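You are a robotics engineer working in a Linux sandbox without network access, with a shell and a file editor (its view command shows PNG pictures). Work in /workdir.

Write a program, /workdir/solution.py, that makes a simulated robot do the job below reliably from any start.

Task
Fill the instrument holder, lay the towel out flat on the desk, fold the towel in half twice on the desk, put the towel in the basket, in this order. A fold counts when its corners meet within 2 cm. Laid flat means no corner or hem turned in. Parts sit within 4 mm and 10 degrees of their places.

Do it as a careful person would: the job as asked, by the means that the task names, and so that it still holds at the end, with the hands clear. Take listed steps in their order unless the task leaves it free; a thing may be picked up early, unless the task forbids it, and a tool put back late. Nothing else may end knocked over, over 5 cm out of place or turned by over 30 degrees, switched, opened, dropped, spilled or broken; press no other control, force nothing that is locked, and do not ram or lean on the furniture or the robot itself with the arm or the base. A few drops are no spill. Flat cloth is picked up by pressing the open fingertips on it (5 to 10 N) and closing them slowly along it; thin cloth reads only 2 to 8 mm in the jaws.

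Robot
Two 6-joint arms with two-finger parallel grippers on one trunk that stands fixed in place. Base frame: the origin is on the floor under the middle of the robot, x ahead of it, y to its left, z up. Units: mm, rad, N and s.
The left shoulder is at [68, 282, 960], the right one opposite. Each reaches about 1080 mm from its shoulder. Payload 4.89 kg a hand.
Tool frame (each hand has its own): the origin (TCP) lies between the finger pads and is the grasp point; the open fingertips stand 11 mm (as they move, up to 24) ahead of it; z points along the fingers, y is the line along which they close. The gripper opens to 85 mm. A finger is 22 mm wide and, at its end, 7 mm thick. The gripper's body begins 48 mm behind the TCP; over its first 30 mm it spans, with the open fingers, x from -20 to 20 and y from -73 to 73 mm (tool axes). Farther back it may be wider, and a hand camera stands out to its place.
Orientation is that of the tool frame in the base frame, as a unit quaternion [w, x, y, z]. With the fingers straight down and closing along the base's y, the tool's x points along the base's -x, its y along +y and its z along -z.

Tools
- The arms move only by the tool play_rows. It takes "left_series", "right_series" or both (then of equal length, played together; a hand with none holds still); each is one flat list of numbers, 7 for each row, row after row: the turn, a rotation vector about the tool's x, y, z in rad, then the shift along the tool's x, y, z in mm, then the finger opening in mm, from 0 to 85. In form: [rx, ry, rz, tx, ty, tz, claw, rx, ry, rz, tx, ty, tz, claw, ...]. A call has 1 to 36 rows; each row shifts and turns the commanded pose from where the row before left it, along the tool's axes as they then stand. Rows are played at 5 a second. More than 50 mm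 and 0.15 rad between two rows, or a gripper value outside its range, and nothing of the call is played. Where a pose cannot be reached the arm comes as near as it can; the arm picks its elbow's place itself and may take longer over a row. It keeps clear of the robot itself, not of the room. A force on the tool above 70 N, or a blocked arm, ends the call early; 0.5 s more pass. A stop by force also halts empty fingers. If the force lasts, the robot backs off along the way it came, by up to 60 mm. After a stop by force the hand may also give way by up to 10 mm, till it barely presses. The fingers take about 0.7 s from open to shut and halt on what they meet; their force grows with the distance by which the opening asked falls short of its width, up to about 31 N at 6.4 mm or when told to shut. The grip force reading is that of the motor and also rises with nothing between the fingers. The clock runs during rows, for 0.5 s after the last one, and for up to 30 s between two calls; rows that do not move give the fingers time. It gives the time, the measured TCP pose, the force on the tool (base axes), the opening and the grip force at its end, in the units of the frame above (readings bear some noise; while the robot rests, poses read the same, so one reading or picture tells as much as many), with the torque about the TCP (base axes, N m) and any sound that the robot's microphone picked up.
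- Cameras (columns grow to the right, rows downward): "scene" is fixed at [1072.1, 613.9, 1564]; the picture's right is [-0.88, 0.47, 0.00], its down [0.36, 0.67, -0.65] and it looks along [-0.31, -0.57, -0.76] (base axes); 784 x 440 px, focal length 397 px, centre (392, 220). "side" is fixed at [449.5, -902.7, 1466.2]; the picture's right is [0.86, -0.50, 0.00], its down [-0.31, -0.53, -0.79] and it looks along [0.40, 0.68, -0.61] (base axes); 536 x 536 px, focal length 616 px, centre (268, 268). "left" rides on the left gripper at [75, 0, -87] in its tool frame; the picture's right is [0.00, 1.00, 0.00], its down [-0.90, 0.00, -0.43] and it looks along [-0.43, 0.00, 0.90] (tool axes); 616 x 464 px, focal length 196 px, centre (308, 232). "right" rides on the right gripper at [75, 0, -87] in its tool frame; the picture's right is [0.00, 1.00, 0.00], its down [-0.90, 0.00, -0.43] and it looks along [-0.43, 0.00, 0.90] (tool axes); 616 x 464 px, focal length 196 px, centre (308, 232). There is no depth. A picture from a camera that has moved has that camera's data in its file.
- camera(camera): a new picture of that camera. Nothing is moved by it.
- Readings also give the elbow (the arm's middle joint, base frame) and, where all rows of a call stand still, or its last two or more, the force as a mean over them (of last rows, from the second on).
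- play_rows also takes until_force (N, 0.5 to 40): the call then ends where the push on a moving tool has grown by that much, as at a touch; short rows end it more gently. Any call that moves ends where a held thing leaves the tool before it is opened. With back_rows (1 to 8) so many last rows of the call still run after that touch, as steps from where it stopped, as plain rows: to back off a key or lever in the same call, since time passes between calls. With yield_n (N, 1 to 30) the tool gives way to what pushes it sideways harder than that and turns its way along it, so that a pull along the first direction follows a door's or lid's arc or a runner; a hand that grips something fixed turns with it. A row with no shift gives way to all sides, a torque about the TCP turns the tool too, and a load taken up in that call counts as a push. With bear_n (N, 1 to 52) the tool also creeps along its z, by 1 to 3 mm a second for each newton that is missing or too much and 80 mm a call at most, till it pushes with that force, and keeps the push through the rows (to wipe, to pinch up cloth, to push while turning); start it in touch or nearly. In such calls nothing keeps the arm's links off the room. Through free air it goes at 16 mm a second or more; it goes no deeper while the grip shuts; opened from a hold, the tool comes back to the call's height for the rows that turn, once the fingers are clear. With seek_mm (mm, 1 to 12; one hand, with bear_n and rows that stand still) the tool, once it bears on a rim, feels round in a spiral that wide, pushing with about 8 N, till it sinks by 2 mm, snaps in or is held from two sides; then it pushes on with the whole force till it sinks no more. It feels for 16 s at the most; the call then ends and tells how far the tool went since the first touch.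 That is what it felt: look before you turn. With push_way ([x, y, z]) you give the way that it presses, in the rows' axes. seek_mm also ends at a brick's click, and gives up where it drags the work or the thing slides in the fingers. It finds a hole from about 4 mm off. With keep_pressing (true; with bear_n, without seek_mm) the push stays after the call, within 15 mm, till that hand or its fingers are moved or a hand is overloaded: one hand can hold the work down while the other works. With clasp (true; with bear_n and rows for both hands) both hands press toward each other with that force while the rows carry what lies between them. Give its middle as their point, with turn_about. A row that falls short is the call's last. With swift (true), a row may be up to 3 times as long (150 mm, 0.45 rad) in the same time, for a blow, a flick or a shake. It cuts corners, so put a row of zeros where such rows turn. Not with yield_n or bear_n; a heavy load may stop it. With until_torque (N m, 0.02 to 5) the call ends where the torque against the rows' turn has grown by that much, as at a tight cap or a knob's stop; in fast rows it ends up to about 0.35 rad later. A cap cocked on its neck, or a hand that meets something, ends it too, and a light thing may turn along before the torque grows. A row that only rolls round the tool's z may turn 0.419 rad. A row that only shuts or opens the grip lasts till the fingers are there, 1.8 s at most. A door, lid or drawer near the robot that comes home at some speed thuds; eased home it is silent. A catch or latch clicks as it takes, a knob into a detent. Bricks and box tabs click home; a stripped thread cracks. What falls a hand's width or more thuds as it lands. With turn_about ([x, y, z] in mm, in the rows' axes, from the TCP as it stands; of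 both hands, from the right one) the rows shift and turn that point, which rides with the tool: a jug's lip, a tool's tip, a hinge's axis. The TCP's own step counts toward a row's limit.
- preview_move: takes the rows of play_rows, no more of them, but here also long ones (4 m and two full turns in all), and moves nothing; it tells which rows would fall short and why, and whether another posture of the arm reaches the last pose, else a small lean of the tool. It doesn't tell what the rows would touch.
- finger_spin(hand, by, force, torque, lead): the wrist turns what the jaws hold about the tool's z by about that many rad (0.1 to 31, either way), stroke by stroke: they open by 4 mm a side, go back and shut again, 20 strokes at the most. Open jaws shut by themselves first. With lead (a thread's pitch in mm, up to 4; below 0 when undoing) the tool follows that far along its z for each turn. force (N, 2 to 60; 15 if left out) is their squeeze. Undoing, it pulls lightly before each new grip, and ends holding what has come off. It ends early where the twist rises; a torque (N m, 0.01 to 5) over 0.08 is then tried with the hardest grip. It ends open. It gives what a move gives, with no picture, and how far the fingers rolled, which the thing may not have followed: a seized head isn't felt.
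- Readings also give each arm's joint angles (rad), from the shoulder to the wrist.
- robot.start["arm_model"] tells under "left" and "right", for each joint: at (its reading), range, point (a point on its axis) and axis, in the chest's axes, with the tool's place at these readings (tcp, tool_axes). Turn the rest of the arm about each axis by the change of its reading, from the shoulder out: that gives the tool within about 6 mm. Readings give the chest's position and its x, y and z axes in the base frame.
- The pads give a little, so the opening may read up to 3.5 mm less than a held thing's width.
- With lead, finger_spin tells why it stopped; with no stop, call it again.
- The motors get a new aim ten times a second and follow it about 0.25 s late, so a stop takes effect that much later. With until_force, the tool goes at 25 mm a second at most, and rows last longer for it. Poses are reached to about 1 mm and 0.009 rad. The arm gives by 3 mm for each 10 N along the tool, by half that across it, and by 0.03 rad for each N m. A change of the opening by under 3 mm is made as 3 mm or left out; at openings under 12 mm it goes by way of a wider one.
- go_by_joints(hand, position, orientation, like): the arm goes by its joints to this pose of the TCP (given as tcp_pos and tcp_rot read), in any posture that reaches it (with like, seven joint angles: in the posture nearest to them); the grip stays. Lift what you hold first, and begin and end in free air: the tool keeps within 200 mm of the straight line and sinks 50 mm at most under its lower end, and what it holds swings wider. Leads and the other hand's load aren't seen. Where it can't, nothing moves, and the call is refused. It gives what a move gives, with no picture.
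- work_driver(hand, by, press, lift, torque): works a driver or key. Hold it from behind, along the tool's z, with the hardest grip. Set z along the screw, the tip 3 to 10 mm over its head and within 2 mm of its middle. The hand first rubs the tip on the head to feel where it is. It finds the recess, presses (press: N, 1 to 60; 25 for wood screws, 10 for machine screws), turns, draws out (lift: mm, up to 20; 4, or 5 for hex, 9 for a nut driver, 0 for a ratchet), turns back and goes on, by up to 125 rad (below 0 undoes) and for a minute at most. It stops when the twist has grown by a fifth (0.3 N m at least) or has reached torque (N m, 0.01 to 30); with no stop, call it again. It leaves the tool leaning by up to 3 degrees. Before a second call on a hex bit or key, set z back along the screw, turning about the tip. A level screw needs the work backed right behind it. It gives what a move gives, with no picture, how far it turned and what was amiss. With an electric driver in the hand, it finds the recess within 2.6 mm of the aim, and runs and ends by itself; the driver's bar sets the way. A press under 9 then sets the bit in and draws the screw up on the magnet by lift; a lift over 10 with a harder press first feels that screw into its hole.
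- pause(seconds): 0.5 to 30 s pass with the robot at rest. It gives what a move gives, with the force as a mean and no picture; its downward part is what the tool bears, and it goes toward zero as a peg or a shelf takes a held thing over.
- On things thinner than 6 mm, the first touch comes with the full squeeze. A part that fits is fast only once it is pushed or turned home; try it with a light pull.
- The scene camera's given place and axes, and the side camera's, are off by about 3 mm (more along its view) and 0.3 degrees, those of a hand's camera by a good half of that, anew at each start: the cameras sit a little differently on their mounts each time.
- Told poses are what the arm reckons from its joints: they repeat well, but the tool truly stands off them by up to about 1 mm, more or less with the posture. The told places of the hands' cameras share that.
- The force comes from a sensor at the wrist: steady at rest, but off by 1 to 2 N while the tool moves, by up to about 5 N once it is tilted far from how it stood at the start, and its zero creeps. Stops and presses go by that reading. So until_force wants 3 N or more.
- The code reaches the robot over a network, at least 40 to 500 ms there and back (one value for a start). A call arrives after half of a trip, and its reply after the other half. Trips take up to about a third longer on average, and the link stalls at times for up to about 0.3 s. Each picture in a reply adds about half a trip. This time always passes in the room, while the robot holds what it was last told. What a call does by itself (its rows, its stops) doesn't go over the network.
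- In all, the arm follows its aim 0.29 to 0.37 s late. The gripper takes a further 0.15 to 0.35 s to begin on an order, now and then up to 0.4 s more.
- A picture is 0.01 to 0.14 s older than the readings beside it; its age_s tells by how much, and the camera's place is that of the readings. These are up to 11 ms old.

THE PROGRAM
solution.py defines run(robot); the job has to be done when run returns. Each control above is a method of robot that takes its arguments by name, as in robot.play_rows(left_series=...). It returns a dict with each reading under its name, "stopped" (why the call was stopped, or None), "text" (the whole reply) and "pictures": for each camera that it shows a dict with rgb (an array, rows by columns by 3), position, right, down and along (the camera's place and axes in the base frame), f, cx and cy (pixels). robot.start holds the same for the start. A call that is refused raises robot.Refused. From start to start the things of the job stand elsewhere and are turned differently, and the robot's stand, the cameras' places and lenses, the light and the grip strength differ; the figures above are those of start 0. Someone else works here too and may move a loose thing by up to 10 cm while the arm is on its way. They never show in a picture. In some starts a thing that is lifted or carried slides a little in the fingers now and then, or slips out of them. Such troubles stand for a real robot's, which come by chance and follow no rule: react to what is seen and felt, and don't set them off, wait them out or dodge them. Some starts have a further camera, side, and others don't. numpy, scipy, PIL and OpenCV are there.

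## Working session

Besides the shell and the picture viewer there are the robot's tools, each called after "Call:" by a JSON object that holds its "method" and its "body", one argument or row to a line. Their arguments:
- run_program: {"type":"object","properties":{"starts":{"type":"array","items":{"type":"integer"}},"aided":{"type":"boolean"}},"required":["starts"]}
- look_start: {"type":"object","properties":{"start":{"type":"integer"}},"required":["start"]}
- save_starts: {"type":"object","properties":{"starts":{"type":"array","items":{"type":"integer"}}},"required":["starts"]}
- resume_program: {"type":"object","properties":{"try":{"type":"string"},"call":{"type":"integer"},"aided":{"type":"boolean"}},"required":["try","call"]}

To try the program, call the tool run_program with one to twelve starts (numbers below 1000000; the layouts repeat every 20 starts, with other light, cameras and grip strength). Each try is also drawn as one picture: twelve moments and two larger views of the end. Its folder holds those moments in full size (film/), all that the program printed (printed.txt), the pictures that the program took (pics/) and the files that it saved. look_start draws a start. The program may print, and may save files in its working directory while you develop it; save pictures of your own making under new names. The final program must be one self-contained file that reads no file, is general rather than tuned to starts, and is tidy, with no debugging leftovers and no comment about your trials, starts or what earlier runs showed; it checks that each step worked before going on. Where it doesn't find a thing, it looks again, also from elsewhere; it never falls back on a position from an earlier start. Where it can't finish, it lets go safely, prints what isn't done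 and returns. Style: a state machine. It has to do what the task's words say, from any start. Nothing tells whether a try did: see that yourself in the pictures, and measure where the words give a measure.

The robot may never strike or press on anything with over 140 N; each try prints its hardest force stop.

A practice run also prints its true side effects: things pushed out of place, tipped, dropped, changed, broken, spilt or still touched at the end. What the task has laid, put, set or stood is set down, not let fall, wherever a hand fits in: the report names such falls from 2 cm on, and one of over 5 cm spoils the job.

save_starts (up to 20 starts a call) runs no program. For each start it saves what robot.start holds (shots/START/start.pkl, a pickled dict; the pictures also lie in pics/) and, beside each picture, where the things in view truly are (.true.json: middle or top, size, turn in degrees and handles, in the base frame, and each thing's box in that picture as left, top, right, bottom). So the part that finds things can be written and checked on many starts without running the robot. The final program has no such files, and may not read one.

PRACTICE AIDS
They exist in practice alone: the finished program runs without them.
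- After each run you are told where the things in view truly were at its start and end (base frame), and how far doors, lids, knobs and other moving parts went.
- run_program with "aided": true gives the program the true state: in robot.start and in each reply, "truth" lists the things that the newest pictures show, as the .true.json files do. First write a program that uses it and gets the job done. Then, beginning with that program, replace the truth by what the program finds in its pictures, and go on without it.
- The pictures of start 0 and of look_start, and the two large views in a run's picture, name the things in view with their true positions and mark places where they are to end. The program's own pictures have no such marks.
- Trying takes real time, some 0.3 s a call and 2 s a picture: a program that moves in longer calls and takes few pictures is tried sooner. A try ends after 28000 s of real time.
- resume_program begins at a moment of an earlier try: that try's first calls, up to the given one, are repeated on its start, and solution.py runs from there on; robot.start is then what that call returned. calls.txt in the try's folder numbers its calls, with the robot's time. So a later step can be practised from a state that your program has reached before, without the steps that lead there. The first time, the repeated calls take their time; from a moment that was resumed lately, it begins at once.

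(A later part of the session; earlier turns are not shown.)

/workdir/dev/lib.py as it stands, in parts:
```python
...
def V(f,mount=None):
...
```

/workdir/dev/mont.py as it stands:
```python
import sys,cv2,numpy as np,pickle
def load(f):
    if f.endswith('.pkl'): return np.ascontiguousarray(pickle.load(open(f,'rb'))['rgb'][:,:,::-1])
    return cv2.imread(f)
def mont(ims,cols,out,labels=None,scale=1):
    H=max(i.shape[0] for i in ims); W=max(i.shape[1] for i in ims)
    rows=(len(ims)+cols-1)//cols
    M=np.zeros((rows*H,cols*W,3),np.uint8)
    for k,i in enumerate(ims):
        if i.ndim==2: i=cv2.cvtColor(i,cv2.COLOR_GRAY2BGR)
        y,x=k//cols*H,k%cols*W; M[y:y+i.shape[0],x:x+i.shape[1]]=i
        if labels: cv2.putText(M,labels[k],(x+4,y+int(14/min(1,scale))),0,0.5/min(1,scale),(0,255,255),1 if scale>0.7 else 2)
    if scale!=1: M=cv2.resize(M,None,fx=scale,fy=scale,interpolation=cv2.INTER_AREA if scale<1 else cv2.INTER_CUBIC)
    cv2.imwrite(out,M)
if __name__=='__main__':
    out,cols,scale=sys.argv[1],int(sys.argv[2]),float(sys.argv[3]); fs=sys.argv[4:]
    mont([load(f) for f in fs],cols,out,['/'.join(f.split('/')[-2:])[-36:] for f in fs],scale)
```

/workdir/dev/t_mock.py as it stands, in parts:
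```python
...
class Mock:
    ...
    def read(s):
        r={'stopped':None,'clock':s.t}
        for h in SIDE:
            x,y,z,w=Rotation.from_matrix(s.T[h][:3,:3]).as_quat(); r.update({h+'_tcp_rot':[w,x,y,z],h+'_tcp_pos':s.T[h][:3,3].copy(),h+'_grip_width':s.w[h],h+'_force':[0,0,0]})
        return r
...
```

```bash
cd /workdir; cat src/30_rigid.py
```

```text
# ------------------------------------------------------ rigid things: shapes and fitting

def along_outline(outline, spacing, margin=0.0):
    """Evenly spread points of a closed outline, with its direction at each."""
    points, ways = [], []
    for a, b in zip(outline, np.roll(outline, -1, 0)):
        length = np.linalg.norm(b - a)
        count = max(1, int(round(length / spacing)))
        for s in margin + (np.arange(count) + 0.5) / count * (length - 2 * margin):
            points.append(a + s * unit(b - a))
            ways.append(unit(b - a))
    return np.array(points), np.array(ways)


class Shape:
    """A solid of convex pieces, standing on z = 0, that can tell its visible edges."""
    signed = False

    def __init__(self, *pieces, marks=()):
        """Pieces and marks are lists of (outline, height); a mark is a line on the first piece."""
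        self.pieces = [np.vstack([at(outline, z) for outline, z in rings]) for rings in pieces]
        self.hulls = [ConvexHull(piece) for piece in self.pieces]
        self.corners = np.vstack(self.pieces)
        self.height = self.corners[:, 2].max()
        edges = []
        for number, (piece, hull) in enumerate(zip(self.pieces, self.hulls)):
            for face, neighbours in enumerate(hull.neighbors):
                for corner, other in enumerate(neighbours):
                    first, second = hull.equations[[face, other], :3]
                    if face < other and first @ second < 0.9999:
                        a, b = piece[np.delete(hull.simplices[face], corner)]
                        count = max(1, int(np.linalg.norm(b - a) / 3.5))
                        edges += [(a + (k + 0.5) / count * (b - a), unit(b - a), first, second, number)
                                  for k in range(count)]
        faces = self.hulls[0].equations
        for outline, z in marks:
            for point, way in zip(*along_outline(at(outline, z), 3.5)):
                normal = faces[(faces @ np.r_[point, 1]).argmax(), :3]
                edges.append((point, way, normal, normal, 0))
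        self.points, self.ways, self.first, self.second, self.piece = map(np.array, zip(*edges))
        self.sharp = ((self.first * self.second).sum(1) < 0.5) | (self.first == self.second).all(1)

    def edges(self, eye):
        """Points and directions of the edges that are seen from this place."""
        sight = eye - self.points
        first, second = (self.first * sight).sum(1) > 0, (self.second * sight).sum(1) > 0
        seen = (first != second) | (first & self.sharp)
        for number, hull in enumerate(self.hulls if len(self.hulls) > 1 else ()):
            which = np.flatnonzero(seen & (self.piece != number))
            start = self.points[which] @ hull.equations[:, :3].T + hull.equations[:, 3] - 1.5
            rate = sight[which] @ hull.equations[:, :3].T + 1e-9
            enters = np.where(rate < 0, -start / rate, 0).max(1, initial=0)
            leaves = np.where(rate > 0, -start / rate, 1).min(1, initial=1)
            seen[which[enters < leaves]] = False
        return self.points[seen], self.ways[seen]


def lathe(*profile):
    return [(circle(radius), z) for radius, z in profile]


def prism(outline, height):
    return [(outline, 0.0), (outline, height)]


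class Kind:
    """A kind of instrument: its shape, its colour at a level, and how the jaws may take it."""

    def __init__(self, name, shape, colour, level, tip_level, grips, symmetry, toppled=()):
        self.name, self.shape, self.colour = name, shape, colour
        self.tip_level = tip_level  # of the fingertips above the part's foot
        self.grips = grips          # yaw of the hand, shift along the part, width between the jaws
        self.turns = [upright((0, 0), 0, 2 * np.pi * k / symmetry) for k in range(symmetry)]
        # The ways it can rest: pose over the support, level of its outline, symmetry about the vertical.
        self.rests = [(np.eye(4), level, symmetry)] + [(rest, rest[2, 3], 1) for rest in toppled]


ROUND = 24
BLOCK = Kind("tone block", Shape(prism(box_outline(99.7, 37), 35.5)), "pale wood", 36, 19,
             [(0, 0, 38)], 2)
COWBELL = Kind("cowbell", Shape(prism(np.array([[35.5, 15.2], [-35.5, 24.2], [-35.5, -24.2],
                                                [35.5, -15.2]]), 28)), "dark", 28, 16,
               [(np.pi / 2, 0, 72), (-np.pi / 2, 0, 72), (0, 7, 42), (np.pi, 7, 42)], 1)
PIPE = Kind("pitch pipe", Shape(lathe((27, 0), (26.7, 22)), marks=lathe((24, 23))), "grey", 23, 13,
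            [(0, 0, 53)], ROUND)
BELL = Kind("hand bell", Shape(lathe((23, 0), (15, 26.5), (9, 35), (5, 37)),
                               lathe((4, 38), (7.5, 80), (7, 86), (4, 91))), "brass", 6, 62,
            [(0, 0, 15)], ROUND, toppled=[pose((-15, 0, 22), turn([0, 1.76, 0]))])
SHAKER = Kind("tube shaker", Shape(lathe((17.6, 0), (17.8, 68.3)), marks=lathe((18, 10), (18, 59.5))),
              "green", 69, 40, [(0, 0, 36)], ROUND, toppled=[pose((-35, 0, 18), turn([0, np.pi / 2, 0]))])


class Part:
    """An instrument outside its pocket; 'freedom' is how its pose may differ from that seen."""

    def __init__(self, kind, place, freedom, score):
        self.kind, self.place, self.freedom, self.score = kind, place, freedom, score

    @property
    def middle(self):
        return apply(self.place, UP * self.kind.shape.height / 2)


class Holder:
    """The tray: a wooden frame round grey foam with red-floored pockets."""
    signed = True
    size, top, foam, floor = (212, 202), 22.0, 20.0, 6.0
    # In the order of the card: kind, middle and outline of each pocket.
    pockets = [(BLOCK, (-39.8, 61.6), box_outline(102.4, 40.7)),
               (COWBELL, (-53.8, -58.6), box_outline(74.6, 52.7)),
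               (PIPE, (55.6, -57.6), circle(28.4)),
               (BELL, (-24.9, 3.1), circle(24.4, 36)),
               (SHAKER, (65.5, 65.6), circle(19.4, 30)),
               (SHAKER, (65.5, 4.0), circle(19.4, 30))]
    kinds = [kind for kind, _, _ in pockets]
    shape = Shape(prism(box_outline(*size), top))

    def __init__(self, filled=()):
        """The edges of the empty pockets and of the frame, all darker on their left."""
        loops = [along_outline(at(outline + middle, self.foam), 4.0, 2.0 * (len(outline) == 4))
                 for number, (_, middle, outline) in enumerate(self.pockets) if number not in filled]
        loops.append(along_outline(at(box_outline(199, 189), self.top), 7.0, 4.0))
        self.points, self.ways = (np.vstack(rows) for rows in zip(*loops))

    @classmethod
    def seat(cls, holder, number):
        """The pose of a part that sits in this pocket."""
        return holder @ upright(cls.pockets[number][1], cls.floor, 0.0)

    def edges(self, eye):
        return self.points, self.ways


class Basket:
    size, top, floor = (300, 210), 40.0, 4.0
    shape = Shape(prism(box_outline(*size), top))


def find_edges(view, model, seen_as, reach):
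    """Search across the model's projected edges for those of the picture.

    Returns the model's points, the search directions, the pixels found and their weights.
    """
    points, ways = model.edges(inverse(seen_as)[:3, 3])
    pixels = view.pixels(apply(seen_as, points))
    keep = sample(view.free, pixels) > 0.99
    keep &= (abs(pixels - view.centre) < view.centre - reach - 2).all(1)
    points, ways, pixels = points[keep], ways[keep], pixels[keep]
    if not keep.any():
        return points, pixels, pixels, np.zeros(0)
    way = unit(view.pixels(apply(seen_as, points + ways)) - pixels)
    normal = across(way)
    steps = np.arange(-reach - 1, reach + 1.01, 0.5)
    lines = pixels[:, None] + steps[:, None] * normal[:, None]
    profile = sum(sample(view.rgb, lines + k * way[:, None]) for k in (-1.2, 0, 1.2)) / 3
    change = profile[:, 2:] - profile[:, :-2]
    strength = change[..., 1] if model.signed else np.sqrt((change ** 2).mean(-1))
    strength = strength / (profile.mean((1, 2))[:, None] + 20)
    before, here, after, steps = strength[:, :-2], strength[:, 1:-1], strength[:, 2:], steps[2:-2]
    peaks = np.where((here >= before) & (here >= after), np.maximum(here, 0), 0)
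    best = np.arange(len(here)), (np.sqrt(peaks) * np.exp(-(steps / reach) ** 2)).argmax(1)
    bend = np.minimum(before[best] - 2 * here[best] + after[best], -1e-6)
    offset = steps[best[1]] + 0.25 * np.clip((before[best] - after[best]) / bend, -1, 1)
    return points, normal, pixels + offset[:, None] * normal, ramp(peaks[best], 0.012, 0.05)


def align(views, model, seen_as, spread, reaches=(8, 6, 4, 3, 2, 2)):
    """Fit numbers so that the model's edges meet those of the pictures.

    seen_as(numbers, view) is the model's pose in that view's camera; spread tells how far
    each number may be expected to lie from zero.  Returns the numbers and the share of the
    model's visible edges that the pictures confirm.
    """
    spread = np.array(spread, float)
    numbers, agreement = np.zeros(len(spread)), 0.0
    for reach in reaches:
        found = [find_edges(view, model, seen_as(numbers * spread, view), reach) for view in views]
        weight = np.concatenate([item[3] for item in found])
        if len(weight) < 12:
            return numbers * spread, 0.0

        def misfit(values):
            return np.concatenate([
                ((view.pixels(apply(seen_as(values * spread, view), points)) - pixels) * normal).sum(1)
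                for view, (points, normal, pixels, _) in zip(views, found)])

        error = misfit(numbers)
        slope = np.array([misfit(numbers + step) - error for step in np.eye(len(spread)) * 1e-3]).T * 1e3
        for _ in range(4):
            weighted = slope.T * weight / (1 + (error / (0.25 * reach)) ** 2)
            step = -np.linalg.solve(weighted @ slope + 2 * np.eye(len(spread)),
                                    weighted @ error + 2 * numbers)
            numbers, error = numbers + step, error + slope @ step
        agreement = np.mean(weight * (abs(error) < 1.2))
    return numbers * spread, agreement


def fit_pose(views, model, guess, spread=(6, 6, 0, 0, 0, 0.1), **options):
    """Refine a pose; spread is its freedom along and about the base's axes."""
    def moved(six):
        return pose(guess[:3, 3]) @ nudge(six) @ pose(rotation=guess)

    numbers, agreement = align(views, model, lambda six, view: inverse(view.camera) @ moved(six),
                               spread, **options)
    return moved(numbers), agreement


def calibrate(views, guess):
    """How the hand camera sits on its mount, and the holder's pose, from views all round it."""
    def seen_as(numbers, view):
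        return inverse(view.told @ nudge(numbers[:6])) @ guess @ nudge(numbers[6:])

    numbers, agreement = align(views, Holder(), seen_as, [2, 2, 3] + [0.005] * 3 + [6, 6, 0.3, 0, 0, 0.1],
                               reaches=(9, 8, 6, 4, 3, 2, 2))
    return nudge(numbers[:6]), guess @ nudge(numbers[6:]), agreement


def stencil(outlines, yaw, step, radius):
    """The outlines, turned by yaw and filled, on a square patch of a Grid."""
    half = int(radius / step)
    patch = np.zeros((2 * half + 1, 2 * half + 1), np.uint8)
    for outline in outlines:
        cells = (outline @ turn(UP * yaw)[:2, :2].T / step + half)[:, ::-1]
        cv2.fillPoly(patch, [np.round(cells * 16).astype(np.int32)], 1, shift=4)
    return np.float32(patch)


def correlate(image, patch):
    return cv2.filter2D(np.float32(image), -1, patch / patch.sum(), borderType=cv2.BORDER_CONSTANT)


def spot_holder(views, grid, desk_z, filled=()):
    """The holder's rough pose, from its pattern of red pockets in grey foam."""
    red, foam = (grid.colour(views, name, desk_z + Holder.foam) for name in ("red", "dark"))
    outlines = [outline + middle for _, middle, outline in Holder.pockets]
    empty = [outline for number, outline in enumerate(outlines) if number not in filled]
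    best = (-np.inf, None)
    for yaw in np.radians(np.arange(0, 360, 3)):
        tray, rim = (stencil([box_outline(*np.add(Holder.size, more))], yaw, grid.step, 175)
                     for more in (-14, 20))
        score = correlate(foam - red, tray - stencil(outlines, yaw, grid.step, 175))
        score -= correlate(foam + red, rim - tray)
        if empty:
            score += correlate(red, stencil(empty, yaw, grid.step, 175))
        if score.max() > best[0]:
            best = score.max(), upright(grid.xy.reshape(-1, 2)[score.argmax()], desk_z, yaw)
    return best[1]


def spot_basket(views, grid, desk_z):
    """The pose of the white basket on the wooden desk, and how well its edges agree."""
    white, red = (grid.colour(views, name, desk_z + Basket.top) for name in ("grey", "towel"))
    best = (-np.inf, None)
    for yaw in np.radians(np.arange(-90, 90, 4)):
        body, halo = (stencil([box_outline(*np.add(Basket.size, more))], yaw, grid.step, 220)
                      for more in (0, 40))
        score = correlate(white + 0.7 * red, body) - correlate(white, halo - body)
        if score.max() > best[0]:
            best = score.max(), upright(grid.xy.reshape(-1, 2)[score.argmax()], desk_z, yaw)
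    place, agreement = fit_pose(views, Basket.shape, best[1])
    return place, agreement * (best[0] > 0.35)


def spot_edge(views, desk_z):
    """The x of the desk's near edge, where wood gives way to the grey floor."""
    grid = Grid((400, -300), (800, 400), 1.0)
    wood, count = grid.merge(views, [ramp(view.blue, 0.34, 0.04) for view in views], desk_z)
    rise = np.percentile((wood[8:] - wood[:-8]) * (count[:-8] > 0.9), 70, axis=1)
    weight = np.maximum(rise - rise.max() / 2, 0)
    if rise.max() < 0.4:
        raise Setback("the desk's edge is not in view")
    return weight @ grid.xy[4:-4, 0, 0] / weight.sum()


def peaks(score, grid, count, apart):
    """The cells of the highest scores that lie this far apart."""
    score = score.copy()
    for _ in range(count):
        cell = np.unravel_index(score.argmax(), score.shape)
        yield cell, score[cell]
        score[dist(grid.xy, grid.xy[cell]) < apart] = -np.inf


def spot_kind(views, grid, allowed, kind, way, support, perched):
    """Likely poses of such a part that rests this way at the support's height, perhaps askew."""
    rest, level, symmetry = way
    own, wood = (grid.colour(views, name, support + level) for name in (kind.colour, "desk"))
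    lines = grid.lines(views, support + level)
    outline = hull_of(apply(rest, kind.shape.pieces[0]))
    yaws = [0.0] if symmetry == ROUND else np.radians(np.arange(0, 360 / symmetry, 7.5))
    scores = []
    for yaw in yaws:
        body = stencil([outline], yaw, grid.step, 75)
        halo = cv2.dilate(body, cv2.getStructuringElement(cv2.MORPH_ELLIPSE, (11, 11))) - body
        border = line_ways(cv2.GaussianBlur(body, (0, 0), 0.7), 0.1, 0.3)
        score = correlate(own, body) + sum(
            cv2.filter2D(image, -1, patch) for image, patch in zip(lines, border)) / np.hypot(*border).sum()
        scores.append(score if perched else score + correlate(0.3 * (wood - 1) - 0.5 * own, halo))
    freedom = (4, 4, 4 * perched, 0.15 * perched, 0.15 * perched, 0.1 * (symmetry != ROUND))
    for cell, score in peaks(np.where(allowed, np.max(scores, 0), -1), grid, 3, 25):
        if score > 0.35:
            guess = upright(grid.xy[cell], support, yaws[np.argmax([layer[cell] for layer in scores])])
            place, agreement = fit_pose(views, kind.shape, guess @ rest, freedom, reaches=(5, 4, 4, 3, 2, 2))
            yield Part(kind, place, freedom, agreement * colour_share(views, kind, place) - 0.04 * perched)


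def colour_share(views, kind, place):
    """From 0.3 to 1: how well the pictures show this kind's colour within a part at this place."""
    body = kind.shape.pieces[0]
    points = apply(place, np.vstack([body + (body.mean(0) - body) * share for share in (0.3, 0.6)]))
    seen = sum(sample(view.free, view.project(points)).sum() for view in views)
    own = sum(sample(view.free * view.colour(kind.colour), view.project(points)).sum() for view in views)
    return 0.3 + 0.7 * ramp(own / max(seen, 1), 0.1, 0.6)


def spot_parts(views, grid, holder, filled, strays=False):
    """The parts that are not yet in their pockets; strays may lie toppled or on top of the holder."""
    wanted = [kind for number, kind in enumerate(Holder.kinds) if number not in filled]
    beside = outside(grid.xy, footprint(holder, box_outline(*Holder.size)))
    supports = [(beside > 5, 0, False)] + strays * [(beside < 0, 10, True), (beside < 25, 21, True)]
    options = [part for kind in dict.fromkeys(wanted) for way in kind.rests[:1 + strays]
               for allowed, height, perched in supports
               for part in spot_kind(views, grid, allowed, kind, way, holder[2, 3] + height, perched)]
    parts, taken = [], [Holder.seat(holder, number)[:3, 3] for number in filled]
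    for part in sorted(options, key=lambda option: -option.score):
        LOG("option", part.kind.name, part.score, part.middle, ERR(part.kind, part.place)) if part.score > 0.45 else 0  #DBG
        if part.score > 0.55 and part.kind in wanted and all(dist(part.middle, other) > 28 for other in taken):
            wanted.remove(part.kind)
            parts.append(part)
            taken.append(part.middle)
    return parts


def seated(views, holder, number):
    """Whether the pictures show this pocket with its part lying level on its floor."""
    kind, seat = Holder.kinds[number], Holder.seat(holder, number)
    place, agreement = fit_pose(views, kind.shape, seat, (1, 1, 3, 0.05, 0.05, 0), reaches=(5, 4, 3, 2, 2))
    foot = at(Holder.pockets[number][2], 0.0)
    raised = (apply(place, foot) - apply(seat, foot))[:, 2].max()
    LOG("seated", kind.name, "colour", colour_share(views, kind, place), "agree", agreement, "raised", raised, "true", ERR(kind, seat))  #DBG
    return agreement * colour_share(views, kind, place) > 0.45 and raised < 7
```

```bash
cd /workdir/runs; grep -n -E "^holder|seated|calib|STATE check" 020_start35/log.txt | head -40 | cut -c1-160; echo; grep -n -E "bell|STATE check" 020_start47/log.txt | grep -v cowbell | head -50| cut -c1-190
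```

```text
8:holder [943.4 227.4 739.9] -87.8 1.0
31:calibrated [-2.8  1.   1.2] [944.9 222.9 740.2] 1.0
57:holder [945.4 223.  740.2] -87.75 1.0
78:holder [944.6 223.7 740.2] -87.67 1.0
99:holder [944.6 222.7 740.2] -87.72 0.92
120:holder [945.2 223.  740.2] -87.77 1.0
135:STATE check holder 0 146.4
142:holder [945.2 222.8 740.2] -87.69 0.93
147:holder [945.2 222.8 740.2] -87.74 0.98
148:seated tone block colour 0.58 agree 0.75 raised 1.62 true [1.2 0.  0.7 0.3 0. ]
149:seated cowbell colour 1.0 agree 0.7 raised 4.2 true [ 1.5 -0.7  0.2  0.3  0. ]
150:seated pitch pipe colour 1.0 agree 0.88 raised 1.56 true [0.9 1.  0.2 0.  0. ]
151:seated hand bell colour 1.0 agree 0.73 raised 1.0 true [0.3 0.8 0.2 0.  0. ]
152:seated tube shaker colour 0.3 agree 0.44 raised 3.67 true [209.4  24.    6.2   0.    0. ]
153:seated tube shaker colour 0.3 agree 0.42 raised 3.63 true [147.8  21.5   6.2   0.    0. ]
171:holder [945.7 222.7 740.2] -87.85 0.5
192:holder [945.1 222.2 740.2] -87.83 0.51
199:STATE check holder 1 215.2
206:holder [ 606.1 -215.3  740.2] -114.36 0.2
208:STATE check holder 2 223.7
215:holder [ 876.3 -240.5  740.2] 3.4 0.17
217:STATE check holder 3 233.9
224:holder [945.3 222.8 740.2] -87.76 0.61
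229:holder [945.  222.7 740.2] -87.79 0.57
230:seated tone block colour 0.43 agree 0.77 raised 2.09 true [ 1.  -0.2  0.7  0.2  0. ]
231:seated cowbell colour 1.0 agree 0.76 raised 5.02 true [ 1.4 -0.8  0.2  0.2  0. ]
232:seated pitch pipe colour 1.0 agree 0.88 raised 1.31 true [0.6 0.9 0.2 0.  0. ]
233:seated hand bell colour 1.0 agree 0.71 raised 0.84 true [0.1 0.7 0.2 0.  0. ]
234:seated tube shaker colour 1.0 agree 0.76 raised 0.54 true [-0.9  0.7  0.2  0.   0. ]
235:seated tube shaker colour 1.0 agree 0.84 raised 1.28 true [0.5 1.4 0.2 0.  0. ]
237:STATE check holder 4 252.4
244:holder [945.3 222.  740.2] -87.78 0.5
249:holder [944.9 222.6 740.2] -87.81 0.57
250:seated tone block colour 0.43 agree 0.67 raised 2.05 true [ 1.  -0.3  0.7  0.2  0. ]
251:seated cowbell colour 1.0 agree 0.74 raised 3.79 true [ 1.3 -0.9  0.2  0.2  0. ]
252:seated pitch pipe colour 1.0 agree 0.86 raised 0.81 true [0.5 0.9 0.2 0.  0. ]
253:seated hand bell colour 1.0 agree 0.73 raised 0.33 true [0.1 0.6 0.2 0.  0. ]
254:seated tube shaker colour 1.0 agree 0.75 raised 0.46 true [-1.   0.7  0.2  0.   0. ]
255:seated tube shaker colour 1.0 agree 0.85 raised 0.66 true [0.4 1.3 0.2 0.  0. ]
257:STATE check holder 5 272.5

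11:option hand bell 0.94 [645.6 169.3 782.1] [-1.4 -0.7 -3.4  0.   0. ]
33:option hand bell 0.95 [647.1 169.7 785.1] [ 0.1 -0.3 -0.4  0.   0. ]
112:plan hand bell 11.95 lean 0.08 15 39
115:refit hand bell [-0.1  0.6] 1.0 err [-0.1  0.2 -0.4  0.   0. ]
118:refit hand bell [-0.7  0.4] 0.99 err [-0.8  0.7 -0.4  0.   0. ]
125:in hand hand bell [2.2 0.1 0. ] 0.36 foot [ 0.1 -0.   2.2] err [39.8 -1.7  0.5  0.  67. ] [39.8 -1.7 -1.7  0.  67. ]
133:STATE check holder 0 154.5
149:seated hand bell colour 0.3 agree 0.51 raised 3.11 true [198.5  -2.7  36.6   0.  100. ]
154:option hand bell 0.83 [719.4 129.9 753. ] [ -0.   -1.1  -2.1   0.  100. ]
157:plan hand bell -6.09 lean 51.57 15 39
160:refit hand bell [ 0.1 -0. ] 0.9 err [  0.1  -1.   -2.1   0.  100. ]
163:refit hand bell [0.7 0.6] 0.82 err [  0.8  -0.3  -2.1   0.  100. ]
171:in hand hand bell [2.3 0.1 0.1] 0.36 foot [ 1.9 -0.   1.3] err [ 29.7  10.4 -16.    0.   58. ] [ 29.7  10.4 -18.4   0.   58. ]
175:insert hand bell (0, 0) -2.73 [ 0.4 -4.   3.1]
221:STATE check holder 1 259.8
237:seated hand bell colour 0.3 agree 0.49 raised 4.93 true [136.4 -56.7   5.6   0.    0. ]
240:option hand bell 0.9 [780.6 184.4 785.1] [-0.4 -0.6 -0.4  0.   0. ]
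242:plan hand bell 11.94 lean 0.08 15 39
245:refit hand bell [-0.1  0.4] 0.95 err [-0.5 -0.2 -0.4  0.   0. ]
248:refit hand bell [-0.1  0.2] 0.96 err [-0.6  0.1 -0.4  0.   0. ]
255:in hand hand bell [-0.9 -0.   0.1] 0.46 foot [ 0.1 -0.  -0.9] err [ 28.9  -2.1 -17.4   0.   60. ] [ 28.9  -2.1 -16.5   0.   60. ]
259:insert hand bell (0, 0) -2.3 [-0.3 -0.4  1. ]
263:STATE check holder 2 304.6
279:seated hand bell colour 0.3 agree 0.5 raised 7.3 true [169.4  36.3   5.6   0.    0. ]
282:option hand bell 0.94 [748.5  91.2 785.1] [ 0.5 -0.8 -0.4  0.   0. ]
284:plan hand bell 11.95 lean 0.08 15 39
287:refit hand bell [-0.3  0.1] 1.0 err [ 0.2 -0.7 -0.4  0.   0. ]
290:refit hand bell [-0.2  0.5] 0.97 err [-0.1 -0.2 -0.4  0.   0. ]
297:in hand hand bell [-1.6 -0.   0.1] 0.43 foot [ 0.1 -0.  -1.6] err [ 29.3   0.2 -17.2   0.   57. ] [ 29.3   0.2 -15.6   0.   57. ]
301:insert hand bell (0, 0) -3.1 [-0.4 -0.8  0.7]
305:STATE check holder 3 349.6
321:seated hand bell colour 0.3 agree 0.47 raised 3.13 true [170.7  30.3   5.6   0.    0. ]
324:option hand bell 0.95 [747.6  97.9 785.1] [ 0.6 -0.1 -0.4  0.   0. ]
326:plan hand bell 11.95 lean 0.08 15 39
329:refit hand bell [-0.4  0.3] 1.0 err [ 0.1  0.2 -0.4  0.   0. ]
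332:refit hand bell [0.2 0.4] 0.96 err [ 0.3  0.6 -0.4  0.   0. ]
339:in hand hand bell [-1.7 -0.   0. ] 0.46 foot [ 0.  -0.  -1.7] err [ 29.5  -0.1 -16.9   0.   57. ] [ 29.5  -0.1 -15.2   0.   57. ]
343:insert hand bell (0, 0) -0.7 [-0.5 -0.8  0.1]
347:STATE check holder 4 394.7
363:seated hand bell colour 0.3 agree 0.46 raised 2.57 true [162.2  35.2   5.6   0.    0. ]
366:option hand bell 0.95 [754.9  92.8 785.1] [-0.1 -0.2 -0.4  0.   0. ]
368:plan hand bell 11.95 lean 0.08 15 39
371:refit hand bell [0.1 0.5] 1.0 err [ 0.   0.3 -0.4  0.   0. ]
374:refit hand bell [-0.4  0. ] 0.99 err [-0.4  0.3 -0.4  0.   0. ]
381:in hand hand bell [-1.8 -0.1  0.1] 0.42 foot [ 0.   0.  -1.8] err [ 28.6   0.8 -16.6   0.   56. ] [ 28.6   0.8 -14.8   0.   56. ]
385:insert hand bell (0, 0) -2.3 [0.2 0.  0.5]
389:STATE check holder 5 438.3
405:seated hand bell colour 0.3 agree 0.49 raised 7.63 true [169.3  28.3   5.6   0.    0. ]
408:option hand bell 0.97 [748.4 100.2 785.1] [ 0.4  0.2 -0.4  0.   0. ]
410:plan hand bell 11.95 lean 0.08 15 39
```

```bash
cd /workdir/runs; sed -n '108,133p;240,262p' 020_start47/log.txt | cut -c1-200; grep -E "^#(8[0-9]) " 020_start47/texts.txt | cut -c1-300 | head -12
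```

```text
insert pitch pipe (0, 0) 1.98 [-0.1  0.   0.7]
  #60 play_ t=130.7 rt=214 3  L [962.3, 220.2, 786.7] F[-0.19, 0.02, 0.19] w62.8 
  #61 play_ t=131.9 rt=216 3  L [962.3, 220.1, 821.7] F[-0.1, 0.0, -0.2] w62.8 
STATE pick part 3 131.9
plan hand bell 11.95 lean 0.08 15 39
  #62 play_ t=136.7 rt=222 20  L [647.3, 170.0, 886.0] F[-0.15, -0.15, -0.43] w38.6 
  #63 snap s018_left ([[870.0, -220.0, 743.0], [944.0, -137.0, 746.0], [847.0, -103.0, 746.0], [655.0, -240.0, 782.0]], 0.23, 803.0)
refit hand bell [-0.1  0.6] 1.0 err [-0.1  0.2 -0.4  0.   0. ]
  #64 play_ t=140.1 rt=228 4 {'until_force': 8} L [647.1, 170.4, 825.5] F[-0.1, -0.1, 0.8] w38.6 
  #65 snap s019_left ([[870.0, -220.0, 743.0], [944.0, -137.0, 746.0], [847.0, -103.0, 746.0], [655.0, -240.0, 782.0]], 0.23, 803.0)
refit hand bell [-0.7  0.4] 0.99 err [-0.8  0.7 -0.4  0.   0. ]
  #66 play_ t=141.1 rt=231 1  L [646.1, 170.7, 824.5] F[-0.3, 0.0, 0.0] w38.6 
  #67 play_ t=142.7 rt=233 2  L [646.2, 170.7, 824.5] F[-0.19, 0.11, -0.12] w15.6 
  #68 play_ t=143.6 rt=235 1  L [646.2, 170.7, 824.5] F[-0.18, 0.11, -0.17] w15.6 
STATE place part 3 143.6
  #69 play_ t=148.9 rt=245 22  L [916.8, 127.3, 860.4] F[-0.1, -0.4, 0.4] w14.8 
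  #70 snap s020_left ([[870.0, -220.0, 743.0], [944.0, -137.0, 746.0], [847.0, -103.0, 746.0], [655.0, -240.0, 782.0]], 0.23, 803.0)
in hand hand bell [2.2 0.1 0. ] 0.36 foot [ 0.1 -0.   2.2] err [39.8 -1.7  0.5  0.  67. ] [39.8 -1.7 -1.7  0.  67. ]
holder [915.7 153.2 739.6] 100.75 0.91
  #71 play_ t=150.4 rt=250 3 {'until_force': 5} L [916.6, 127.7, 848.2] F[-0.6, -0.1, 0.6] w14.8 
  #72 play_ t=151.8 rt=253 10 {'until_force': 4} L [917.0, 128.4, 839.0] F[0.2, -0.1, 0.2] w0.0 stopped in row 5 (left hand): the held thing left the tool; the commanded pose is now the measured one
PRINT place part: a move ended early: stopped in row 5 (left hand): the held thing left the tool; the commanded pose is now the measured one
STATE set part down 0 151.8
  #73 play_ t=153.4 rt=255 3  L [917.1, 128.3, 839.3] F[-0.07, 0.1, 0.0] w14.0 
  #74 play_ t=154.5 rt=256 2  L [917.5, 128.1, 899.0] F[0.0, -0.2, -0.6] w14.0 
STATE check holder 0 154.5
option hand bell 0.9 [780.6 184.4 785.1] [-0.4 -0.6 -0.4  0.   0. ]
STATE pick part 8 277.6
plan hand bell 11.94 lean 0.08 15 39
  #135 play_ t=285.6 rt=449 11  L [780.2, 184.5, 884.3] F[0.21, -0.3, 0.12] w39.4 
  #136 snap s040_left ([[870.0, -220.0, 743.0], [944.0, -137.0, 746.0], [847.0, -103.0, 746.0], [655.0, -240.0, 782.0]], 0.23, 803.0)
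refit hand bell [-0.1  0.4] 0.95 err [-0.5 -0.2 -0.4  0.   0. ]
  #137 play_ t=289.0 rt=453 4 {'until_force': 8} L [780.2, 184.8, 825.0] F[0.2, -0.2, 0.1] w39.4 
  #138 snap s041_left ([[870.0, -220.0, 743.0], [944.0, -137.0, 746.0], [847.0, -103.0, 746.0], [655.0, -240.0, 782.0]], 0.23, 803.0)
refit hand bell [-0.1  0.2] 0.96 err [-0.6  0.1 -0.4  0.   0. ]
  #139 play_ t=290.1 rt=455 1  L [780.6, 185.5, 825.2] F[0.1, 0.3, 0.6] w39.4 
  #140 play_ t=292.0 rt=457 2  L [780.6, 185.4, 825.1] F[-0.02, -0.01, 0.54] w15.6 
  #141 play_ t=293.4 rt=458 1  L [780.5, 185.4, 825.1] F[0.01, -0.01, 0.56] w15.6 
STATE place part 7 293.4
  #142 play_ t=297.4 rt=464 16  L [917.2, 128.0, 858.1] F[-0.2, -0.6, 0.0] w15.2 
  #143 snap s042_left ([[870.0, -220.0, 743.0], [944.0, -137.0, 746.0], [847.0, -103.0, 746.0], [655.0, -240.0, 782.0]], 0.23, 803.0)
in hand hand bell [-0.9 -0.   0.1] 0.46 foot [ 0.1 -0.  -0.9] err [ 28.9  -2.1 -17.4   0.   60. ] [ 28.9  -2.1 -16.5   0.   60. ]
holder [915.6 153.  739.6] 100.76 0.76
  #144 play_ t=298.9 rt=467 3 {'until_force': 5} L [917.5, 128.1, 849.5] F[-0.6, -0.5, 0.5] w15.2 
  #145 play_ t=301.7 rt=472 11 {'until_force': 4} L [916.9, 127.9, 828.8] F[-0.3, -0.4, 1.0] w15.2 
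insert hand bell (0, 0) -2.3 [-0.3 -0.4  1. ]
  #146 play_ t=303.4 rt=474 3  L [917.4, 127.9, 828.7] F[0.03, 0.06, 0.33] w25.4 
  #147 play_ t=304.6 rt=475 3  L [917.7, 128.0, 862.9] F[0.0, -0.3, -0.4] w25.4 
STATE pick part 9 304.6
#81 clock: 165.6
#83 clock: 170.9
#85 clock: 184.6
#87 clock: 190.4
#89 clock: 191.4
```

```bash
cd /workdir; cat dev/lib.py; cat > dev/raw.py <<'E'
"""raw.py cols scale files(pkl)..."""
exec(open('/workdir/dev/lib.py').read())
cols,sc=int(sys.argv[1]),float(sys.argv[2]); ims=[];lab=[]
for f in sys.argv[3:]:
    v=V(f); ims.append(np.uint8(255*(cv2.resize(v.bgr,None,fx=sc,fy=sc,interpolation=cv2.INTER_AREA)/255)**0.8)); lab.append(f.split('start')[-1][:-4])
mont(ims,cols,'/workdir/v/a.png',lab)
E
cd runs/020_start47; python3 ../../dev/raw.py 3 0.7 s018_left.pkl s019_left.pkl s020_left.pkl s040_left.pkl s041_left.pkl s042_left.pkl
```

```text
import sys,glob,pickle,time,json,os
sys.path.insert(0,'/workdir/dev')
from mont import mont,load
LOG=print; ERR=lambda *a:None
for _f in sorted(glob.glob('/workdir/src/*.py')): exec(compile(open(_f).read(),_f,'exec'))
np.set_printoptions(precision=2,suppress=True,linewidth=170)
def P(f): return pickle.load(open(f,'rb'))
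def V(f,mount=None):
    p=P(f); h=p['cam']
    if mount is None: mount=p.get('mount',np.eye(4))
    if h in SIDE:
        s=p['state']; w,x,y,z=s[h+'_tcp_rot']
        if 'mount' not in p: p['position']=np.array(s[h+'_tcp_pos'])+Rotation.from_quat([x,y,z,w]).apply([75,0,-87.1])
        v=View(p,mount,pose(s[h+'_tcp_pos'],Rotation.from_quat([x,y,z,w]).as_matrix()),s[h+'_grip_width'])
    else: v=View(p)
    v.p=p; v.truth=p.get('truth') or []; v.bgr=np.ascontiguousarray(p['rgb'][:,:,::-1]); v.file=f; return v
def tpose(t): return upright(t['centre'],t['foot_top_z'][0],np.radians(t['yaw']))
def tr(v,n): return [t for t in v.truth if t['name']==n]
def draw(v,model,T,k=3,half=70,col=(255,0,255),c=None):
    pts,_=model.edges(apply(inverse(T),v.position)); uv=v.project(apply(T,pts))
    c=np.clip(uv.mean(0) if c is None else c,half,np.array(v.bgr.shape[1::-1])-half).astype(int)
    im=cv2.resize(v.bgr[c[1]-half:c[1]+half,c[0]-half:c[0]+half],None,fx=k,fy=k,interpolation=cv2.INTER_CUBIC)
    for q in (uv-c+half+.5)*k-.5: cv2.circle(im,tuple(int(x) for x in q.round()),0 if k<3 else 1,col,-1)
    return im
```

View /workdir/v/a.png

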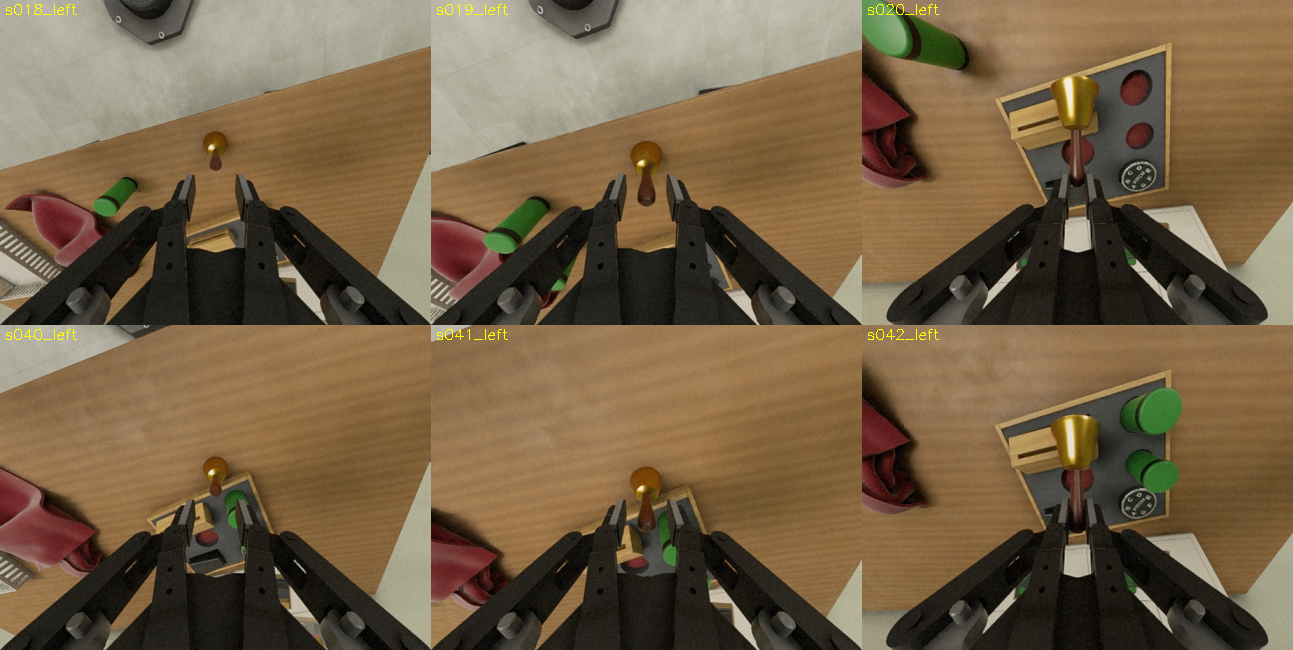

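```bash
cd /workdir; sed -n '60,208p' src/10_geometry.py; cat dev/t_mock.py | head -50; sed -n '134,153p' runs/020_start47/log.txt | grep -v snap | cut -c1-150
```

```text
def shifted(matrix, by):
    return pose(matrix[:3, 3] + by, matrix)


def at_height(matrix, z):
    return pose(at(matrix[:3, 3], z), matrix)


def inverse(matrix):
    return pose(-matrix[:3, :3].T @ matrix[:3, 3], matrix[:3, :3].T)


def apply(matrix, points):
    return np.asarray(points, float) @ matrix[:3, :3].T + matrix[:3, 3]


def blend(a, b, share):
    """The pose that lies this share of the way from a to b."""
    return pose(a[:3, 3] + share * (b[:3, 3] - a[:3, 3]),
                a[:3, :3] @ turn(share * rotvec(inverse(a) @ b)))


def pointing(yaw, lean=0.0, lean_to=None):
    """Fingers down, the camera looking along yaw, the fingertips swung out towards lean_to."""
    way = towards(yaw if lean_to is None else lean_to)
    return turn(-lean * at(across(way), 0.0)) @ turn(UP * yaw) @ np.diag([-1.0, 1.0, -1.0])


def box_outline(length, width):
    return np.array([[1, 1], [-1, 1], [-1, -1], [1, -1]]) * [length / 2, width / 2]


def circle(radius, count=40):
    return radius * towards(np.linspace(0, 2 * np.pi, count, endpoint=False)).T


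def footprint(place, outline):
    return apply(place, at(outline, 0.0))[:, :2]


def hull_of(points):
    """The anticlockwise convex outline of the points, seen from above."""
    points = np.asarray(points)[:, :2]
    return points[ConvexHull(points).vertices]


def outside(points, polygon):
    """How far each point lies outside a convex anticlockwise polygon (negative: inside)."""
    normals = -across(unit(np.roll(polygon, -1, 0) - polygon))
    return (np.asarray(points)[..., :2] @ normals.T - (polygon * normals).sum(1)).max(-1)


class Space:
    """The room between things that stand on the desk, each given by its corner points."""

    def __init__(self, things):
        self.things = [(hull_of(thing), thing[:, 2].max()) for thing in things]

    def near(self, points, within):
        """For each thing, how far beside it and above it the points lie that may be that near."""
        for hull, top in self.things:
            low = points[((points[:, :2] > hull.min(0) - within).all(1)
                          & (points < at(hull.max(0), top) + within).all(1))]
            if len(low):
                yield outside(low, hull), low[:, 2] - top

    def room(self, points, most=25.0):
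        """The least distance of the points from any thing."""
        return min([most] + [np.maximum(beside, above).min() for beside, above in self.near(points, most)])

    def lift(self, points, margin):
        """How far the points have to rise to keep this margin from all things."""
        return max([0.0] + [margin - above[beside < margin].min(initial=margin)
                            for beside, above in self.near(points, margin)])


# ------------------------------------------------------------------ the robot's own shape

def fingertip(opening):
    """How far the fingertips stand ahead of the TCP: they swing forward as they shut."""
    return 11 + 0.546 * (np.sqrt(57.15 ** 2 - (min(opening, OPEN) / 2 + 4) ** 2) - 33.2)


def gripper_pieces(opening):
    """Convex pieces of fingers and palm, as corner points in the tool frame."""
    tip, half = fingertip(opening), opening / 2
    links = [(11, [(half, tip), (half + 8, tip), (half, tip - 38), (half + 10, tip - 38)]),
             (14, [(half + 4, tip - 22), (half + 15, tip - 22), (half, tip - 48),
                   (half + 31, tip - 48), (half + 31, tip - 60)]),
             (20, [(half - 2, tip - 46), (half + 29, tip - 52), (73, -80), (5, -80)])]
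    pieces = [[(x, side * y, z) for x in (-depth, depth) for y, z in section]
              for side in (1, -1) for depth, section in links]
    pieces.append([(x, y, z) for y in (-30, 30)
                   for x, z in ((-20, -52), (20, -52), (38, -70), (38, -86), (-30, -86))])
    return [np.array(piece, float) for piece in pieces]


def hand_points(opening):
    """Points all over the hand, camera and wrist included, in the tool frame."""
    cube = np.array(list(itertools.product((-1, 1), repeat=3)), float)
    pieces = gripper_pieces(opening) + [cube * 23 + (84, 0, -104), cube * 26 + (-52, 0, -125),
                                        cube * (38, 38, 60) + (0, 0, -150)]
    return np.vstack(pieces + [(piece[:, None] * 2 + piece).reshape(-1, 3) / 3 for piece in pieces])


class Arm:
    """What one arm can reach, from the link lengths that the robot reports."""

    def __init__(self, start, hand):
        model = start["arm_model"][hand]
        point, axis = np.array(model["point"]), np.array(model["axis"])
        self.base = point[0] + start["chest position"]
        self.offset = (point[5] - point[0]) @ axis[1]
        self.wrist = abs((point[6] - point[5]) @ axis[5])
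        self.tool = abs((model["tcp"] - point[5]) @ axis[6])
        self.length = sum(np.linalg.norm(np.cross(point[b] - point[a], axis[1]))
                          for a, b in ((1, 3), (3, 4)))

    def posture(self, goal):
        """Reach to spare, roll of the last joint, and height of the wrist's lowest joint."""
        z = goal[:3, 2]
        centre = goal[:3, 3] - self.tool * z - self.base
        pan = heading(centre) - np.arcsin(np.clip(self.offset / np.hypot(*centre[:2]), -1, 1))
        link = unit(np.cross(z, at(across(towards(pan)), 0.0)))
        forearm_end = centre - self.wrist * link
        spare = self.length - np.hypot(forearm_end[:2] @ towards(pan), forearm_end[2])
        roll = np.arctan2(np.cross(link, goal[:3, 0]) @ z, -link @ goal[:3, 0])
        return spare, roll, min(centre[2], forearm_end[2]) + self.base[2]

    def reaches(self, goal, spare=10.0):
        left, roll, _ = self.posture(goal)
        return left > spare and abs(roll) < 2.9

    def outward(self, position):
        return heading(np.asarray(position)[:2] - self.base[:2])

    def leaned(self, goal, spare=14.0, pivot=None, most=1.4):
        """The pose swung outward about the pivot (or its TCP) just enough to come within reach."""
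        pivot = goal[:3, 3] if pivot is None else pivot
        axis = -at(across(towards(self.outward(pivot))), 0.0)
        best = (-np.inf, goal)
        for lean in np.arange(0, most + 0.01, 0.02):
            option = pose(pivot, turn(axis * lean)) @ shifted(goal, -pivot) if lean else goal
            left = self.posture(option)[0]
            if left > spare:
                return option
            if left > best[0]:
                best = (left, option)
        return best[1]
exec(open('/workdir/dev/lib.py').read())
S=pickle.load(open('/workdir/shots/0/start.pkl','rb'))
GAPS=lambda:None
class Mock:
    class Refused(Exception): pass
    def __init__(s):
        s.start=S; s.T={}; s.w=dict.fromkeys(SIDE,85.); s.t=0; s.poly=None; s.lean={h:0 for h in SIDE}; s.arms={h:Arm(S,h) for h in SIDE}; s.roll={h:0 for h in SIDE}; s.near=1e9
        for h in SIDE:
            w,x,y,z=S[h+'_tcp_rot']; s.T[h]=pose(S[h+'_tcp_pos'],Rotation.from_quat([x,y,z,w]).as_matrix())
    def read(s):
        r={'stopped':None,'clock':s.t}
        for h in SIDE:
            x,y,z,w=Rotation.from_matrix(s.T[h][:3,:3]).as_quat(); r.update({h+'_tcp_rot':[w,x,y,z],h+'_tcp_pos':s.T[h][:3,3].copy(),h+'_grip_width':s.w[h],h+'_force':[0,0,0]})
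        return r
    def pause(s,seconds): return s.read()
    def play_rows(s,**k):
        R={h:np.reshape(k[h+'_series'],(-1,7)) for h in SIDE if h+'_series' in k}
        for i in range(len(next(iter(R.values())))):
            s.t+=.2
            for h in R:
                r=R[h][i]; assert np.linalg.norm(r[:3])<.15 and np.linalg.norm(r[3:6])<50,r
                s.T[h]=s.T[h]@pose(r[3:6],turn(r[:3])); s.w[h]=max(r[6],5)+.1; assert 0<=r[6]<=85
                s.lean[h]=max(s.lean[h],np.arccos(min(1,-s.T[h][2,2]))); s.roll[h]=max(s.roll[h],abs(s.arms[h].posture(s.T[h])[1]))
            a,b=(apply(s.T[h],hand_points(s.w[h])[::3]) for h in SIDE); s.near=min(s.near,np.linalg.norm(a[:,None]-b,axis=2).min())
        s.t+=.8; return s.read()
    def camera(s,camera):
        T=s.T[camera]; p=dict(position=apply(T,[75,0,-87]),right=T[:3,:3]@[0,1,0],down=T[:3,:3]@unit([-.9,0,-.43]),along=T[:3,:3]@unit([-.43,0,.9]),f=196,cx=308,cy=232,rgb=np.zeros((464,616,3),np.uint8)+np.uint8([150,115,70]))
        poly=s.poly.pop(0) if len(s.poly)>1 else s.poly[0]
        cv2.fillPoly(p['rgb'],[View(p).project(at(along_outline(np.array(poly,float),10)[0],744)).clip(-5000,5000).astype(np.int32)],(140,45,55)); return {'pictures':{camera:p}}
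def rect(x0,x1,y0,y1,a=0):
    P=np.array([[x0,y0],[x1,y0],[x1,y1],[x0,y1]],float); return (P-P.mean(0))@turn(UP*a)[:2,:2].T+P.mean(0)
for yh,yb in ((1,-365),(200,-315)):
    m=Mock(); J=Job(m); w=J.towel; d=J.desk; d.edge=594.; d.holder=upright((880,yh+101),740,0); d.basket=upright((790,yb-105),740,0); d.find_basket=lambda v:None
    FLAPS=lambda *a:None; LOG=lambda *a:None
    def go(state,*polys):
        m.poly=list(polys) or [rect(700,900,-250,-100)]; t=m.t; m.lean={h:0 for h in SIDE}; m.roll=dict(m.lean); m.near=1e9
        try: n=J.states[state][0](0) if state in J.states else J.give_up('x')
        except Setback as e: n='SETBACK %s'%e
        print(state,'->',n,'%.0f s'%(m.t-t),'lean',np.array([*m.lean.values()]),'roll',np.array([*m.roll.values()]),'near %.0f'%m.near)
    go('find basket'); L=w.lane; go('take corner',rect(700,900,-250,-100,.3)); go('take tail',[(700,90),(630,0),(640,-200),(760,-200),(770,0)])
    for t in ((.8,-.8),(-1.5,-1.5),(1.5,-1.5)):
        SCAN=lambda w,_:t if any(_) else _; w.yaw['right']=np.pi/2; go('lay diagonal'); yl=w.fingers('left')[1]
        go('take neighbour',[(760,yl),(660,yl-230),(990,yl-470)])
        go('lay flat')
    go('check flat',rect(570,990,L-149,L+149,.05),rect(598,1048,L-149,L+149))
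    go('turn over',rect(598,1048,L-149,L+149),rect(574,1024,L-149,L+149))
    go('fold',rect(598,1048,L-149,L+149),rect(574,1024,L-149,L+149),rect(650,880,L-149,L+149))
    go('check fold',rect(655,880,L-149,L+149))
    go('fold',rect(655,880,L-149,L+149),rect(610,908,L-112,L+112,.1),rect(574,872,L-112,L+112),rect(700,850,L-112,L+112))
    go('put in basket',rect(700,850,L-112,L+112),rect(640,865,L-75,L+75,.1),rect(574,799,L-75,L+75))
  #75 play_ t=156.9 rt=259 9  L [799.6, -19.7, 999.9] F[-0.31, -0.7, 0.04] w84.6 
  #77 play_ t=159.5 rt=265 9  L [800.4, 199.9, 1000.9] F[0.37, 0.14, -0.14] w84.6 
  #79 play_ t=162.1 rt=269 9  L [800.5, 419.8, 999.3] F[-0.17, 0.46, -0.1] w84.6 
holder [915.5 153.4 739.6] 100.66 0.94
  #81 play_ t=165.6 rt=274 13  L [890.3, 186.5, 900.2] F[0.1, -0.21, 0.35] w84.6 
  #83 play_ t=170.9 rt=282 23  L [889.8, 119.6, 900.5] F[-0.16, 0.22, 0.12] w84.6 
holder [915.9 153.3 739.6] 100.76 0.99
seated tone block colour 0.87 agree 0.75 raised 3.24 true [ 1.8  0.7 -6.9  0.8 29. ]
seated cowbell colour 1.0 agree 0.78 raised 2.38 true [-0.5  0.4 -0.4  0.8  0. ]
seated pitch pipe colour 1.0 agree 0.85 raised 0.63 true [ 0.1 -0.3 -0.4  0.   0. ]
seated hand bell colour 0.3 agree 0.51 raised 3.11 true [198.5  -2.7  36.6   0.  100. ]
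seated tube shaker colour 0.3 agree 0.51 raised 0.95 true [ 57.2 217.4   5.6   0.    0. ]
seated tube shaker colour 0.3 agree 0.51 raised 3.66 true [117.7 228.9   5.6   0.    0. ]
option tube shaker 0.95 [782.8 -12.1 773.7] [ 0.8 -0.1 -0.4  0.   0. ]
option tube shaker 0.9 [683.3 -23.7 773.7] [ 0.3 -0.7 -0.4  0.   0. ]
```

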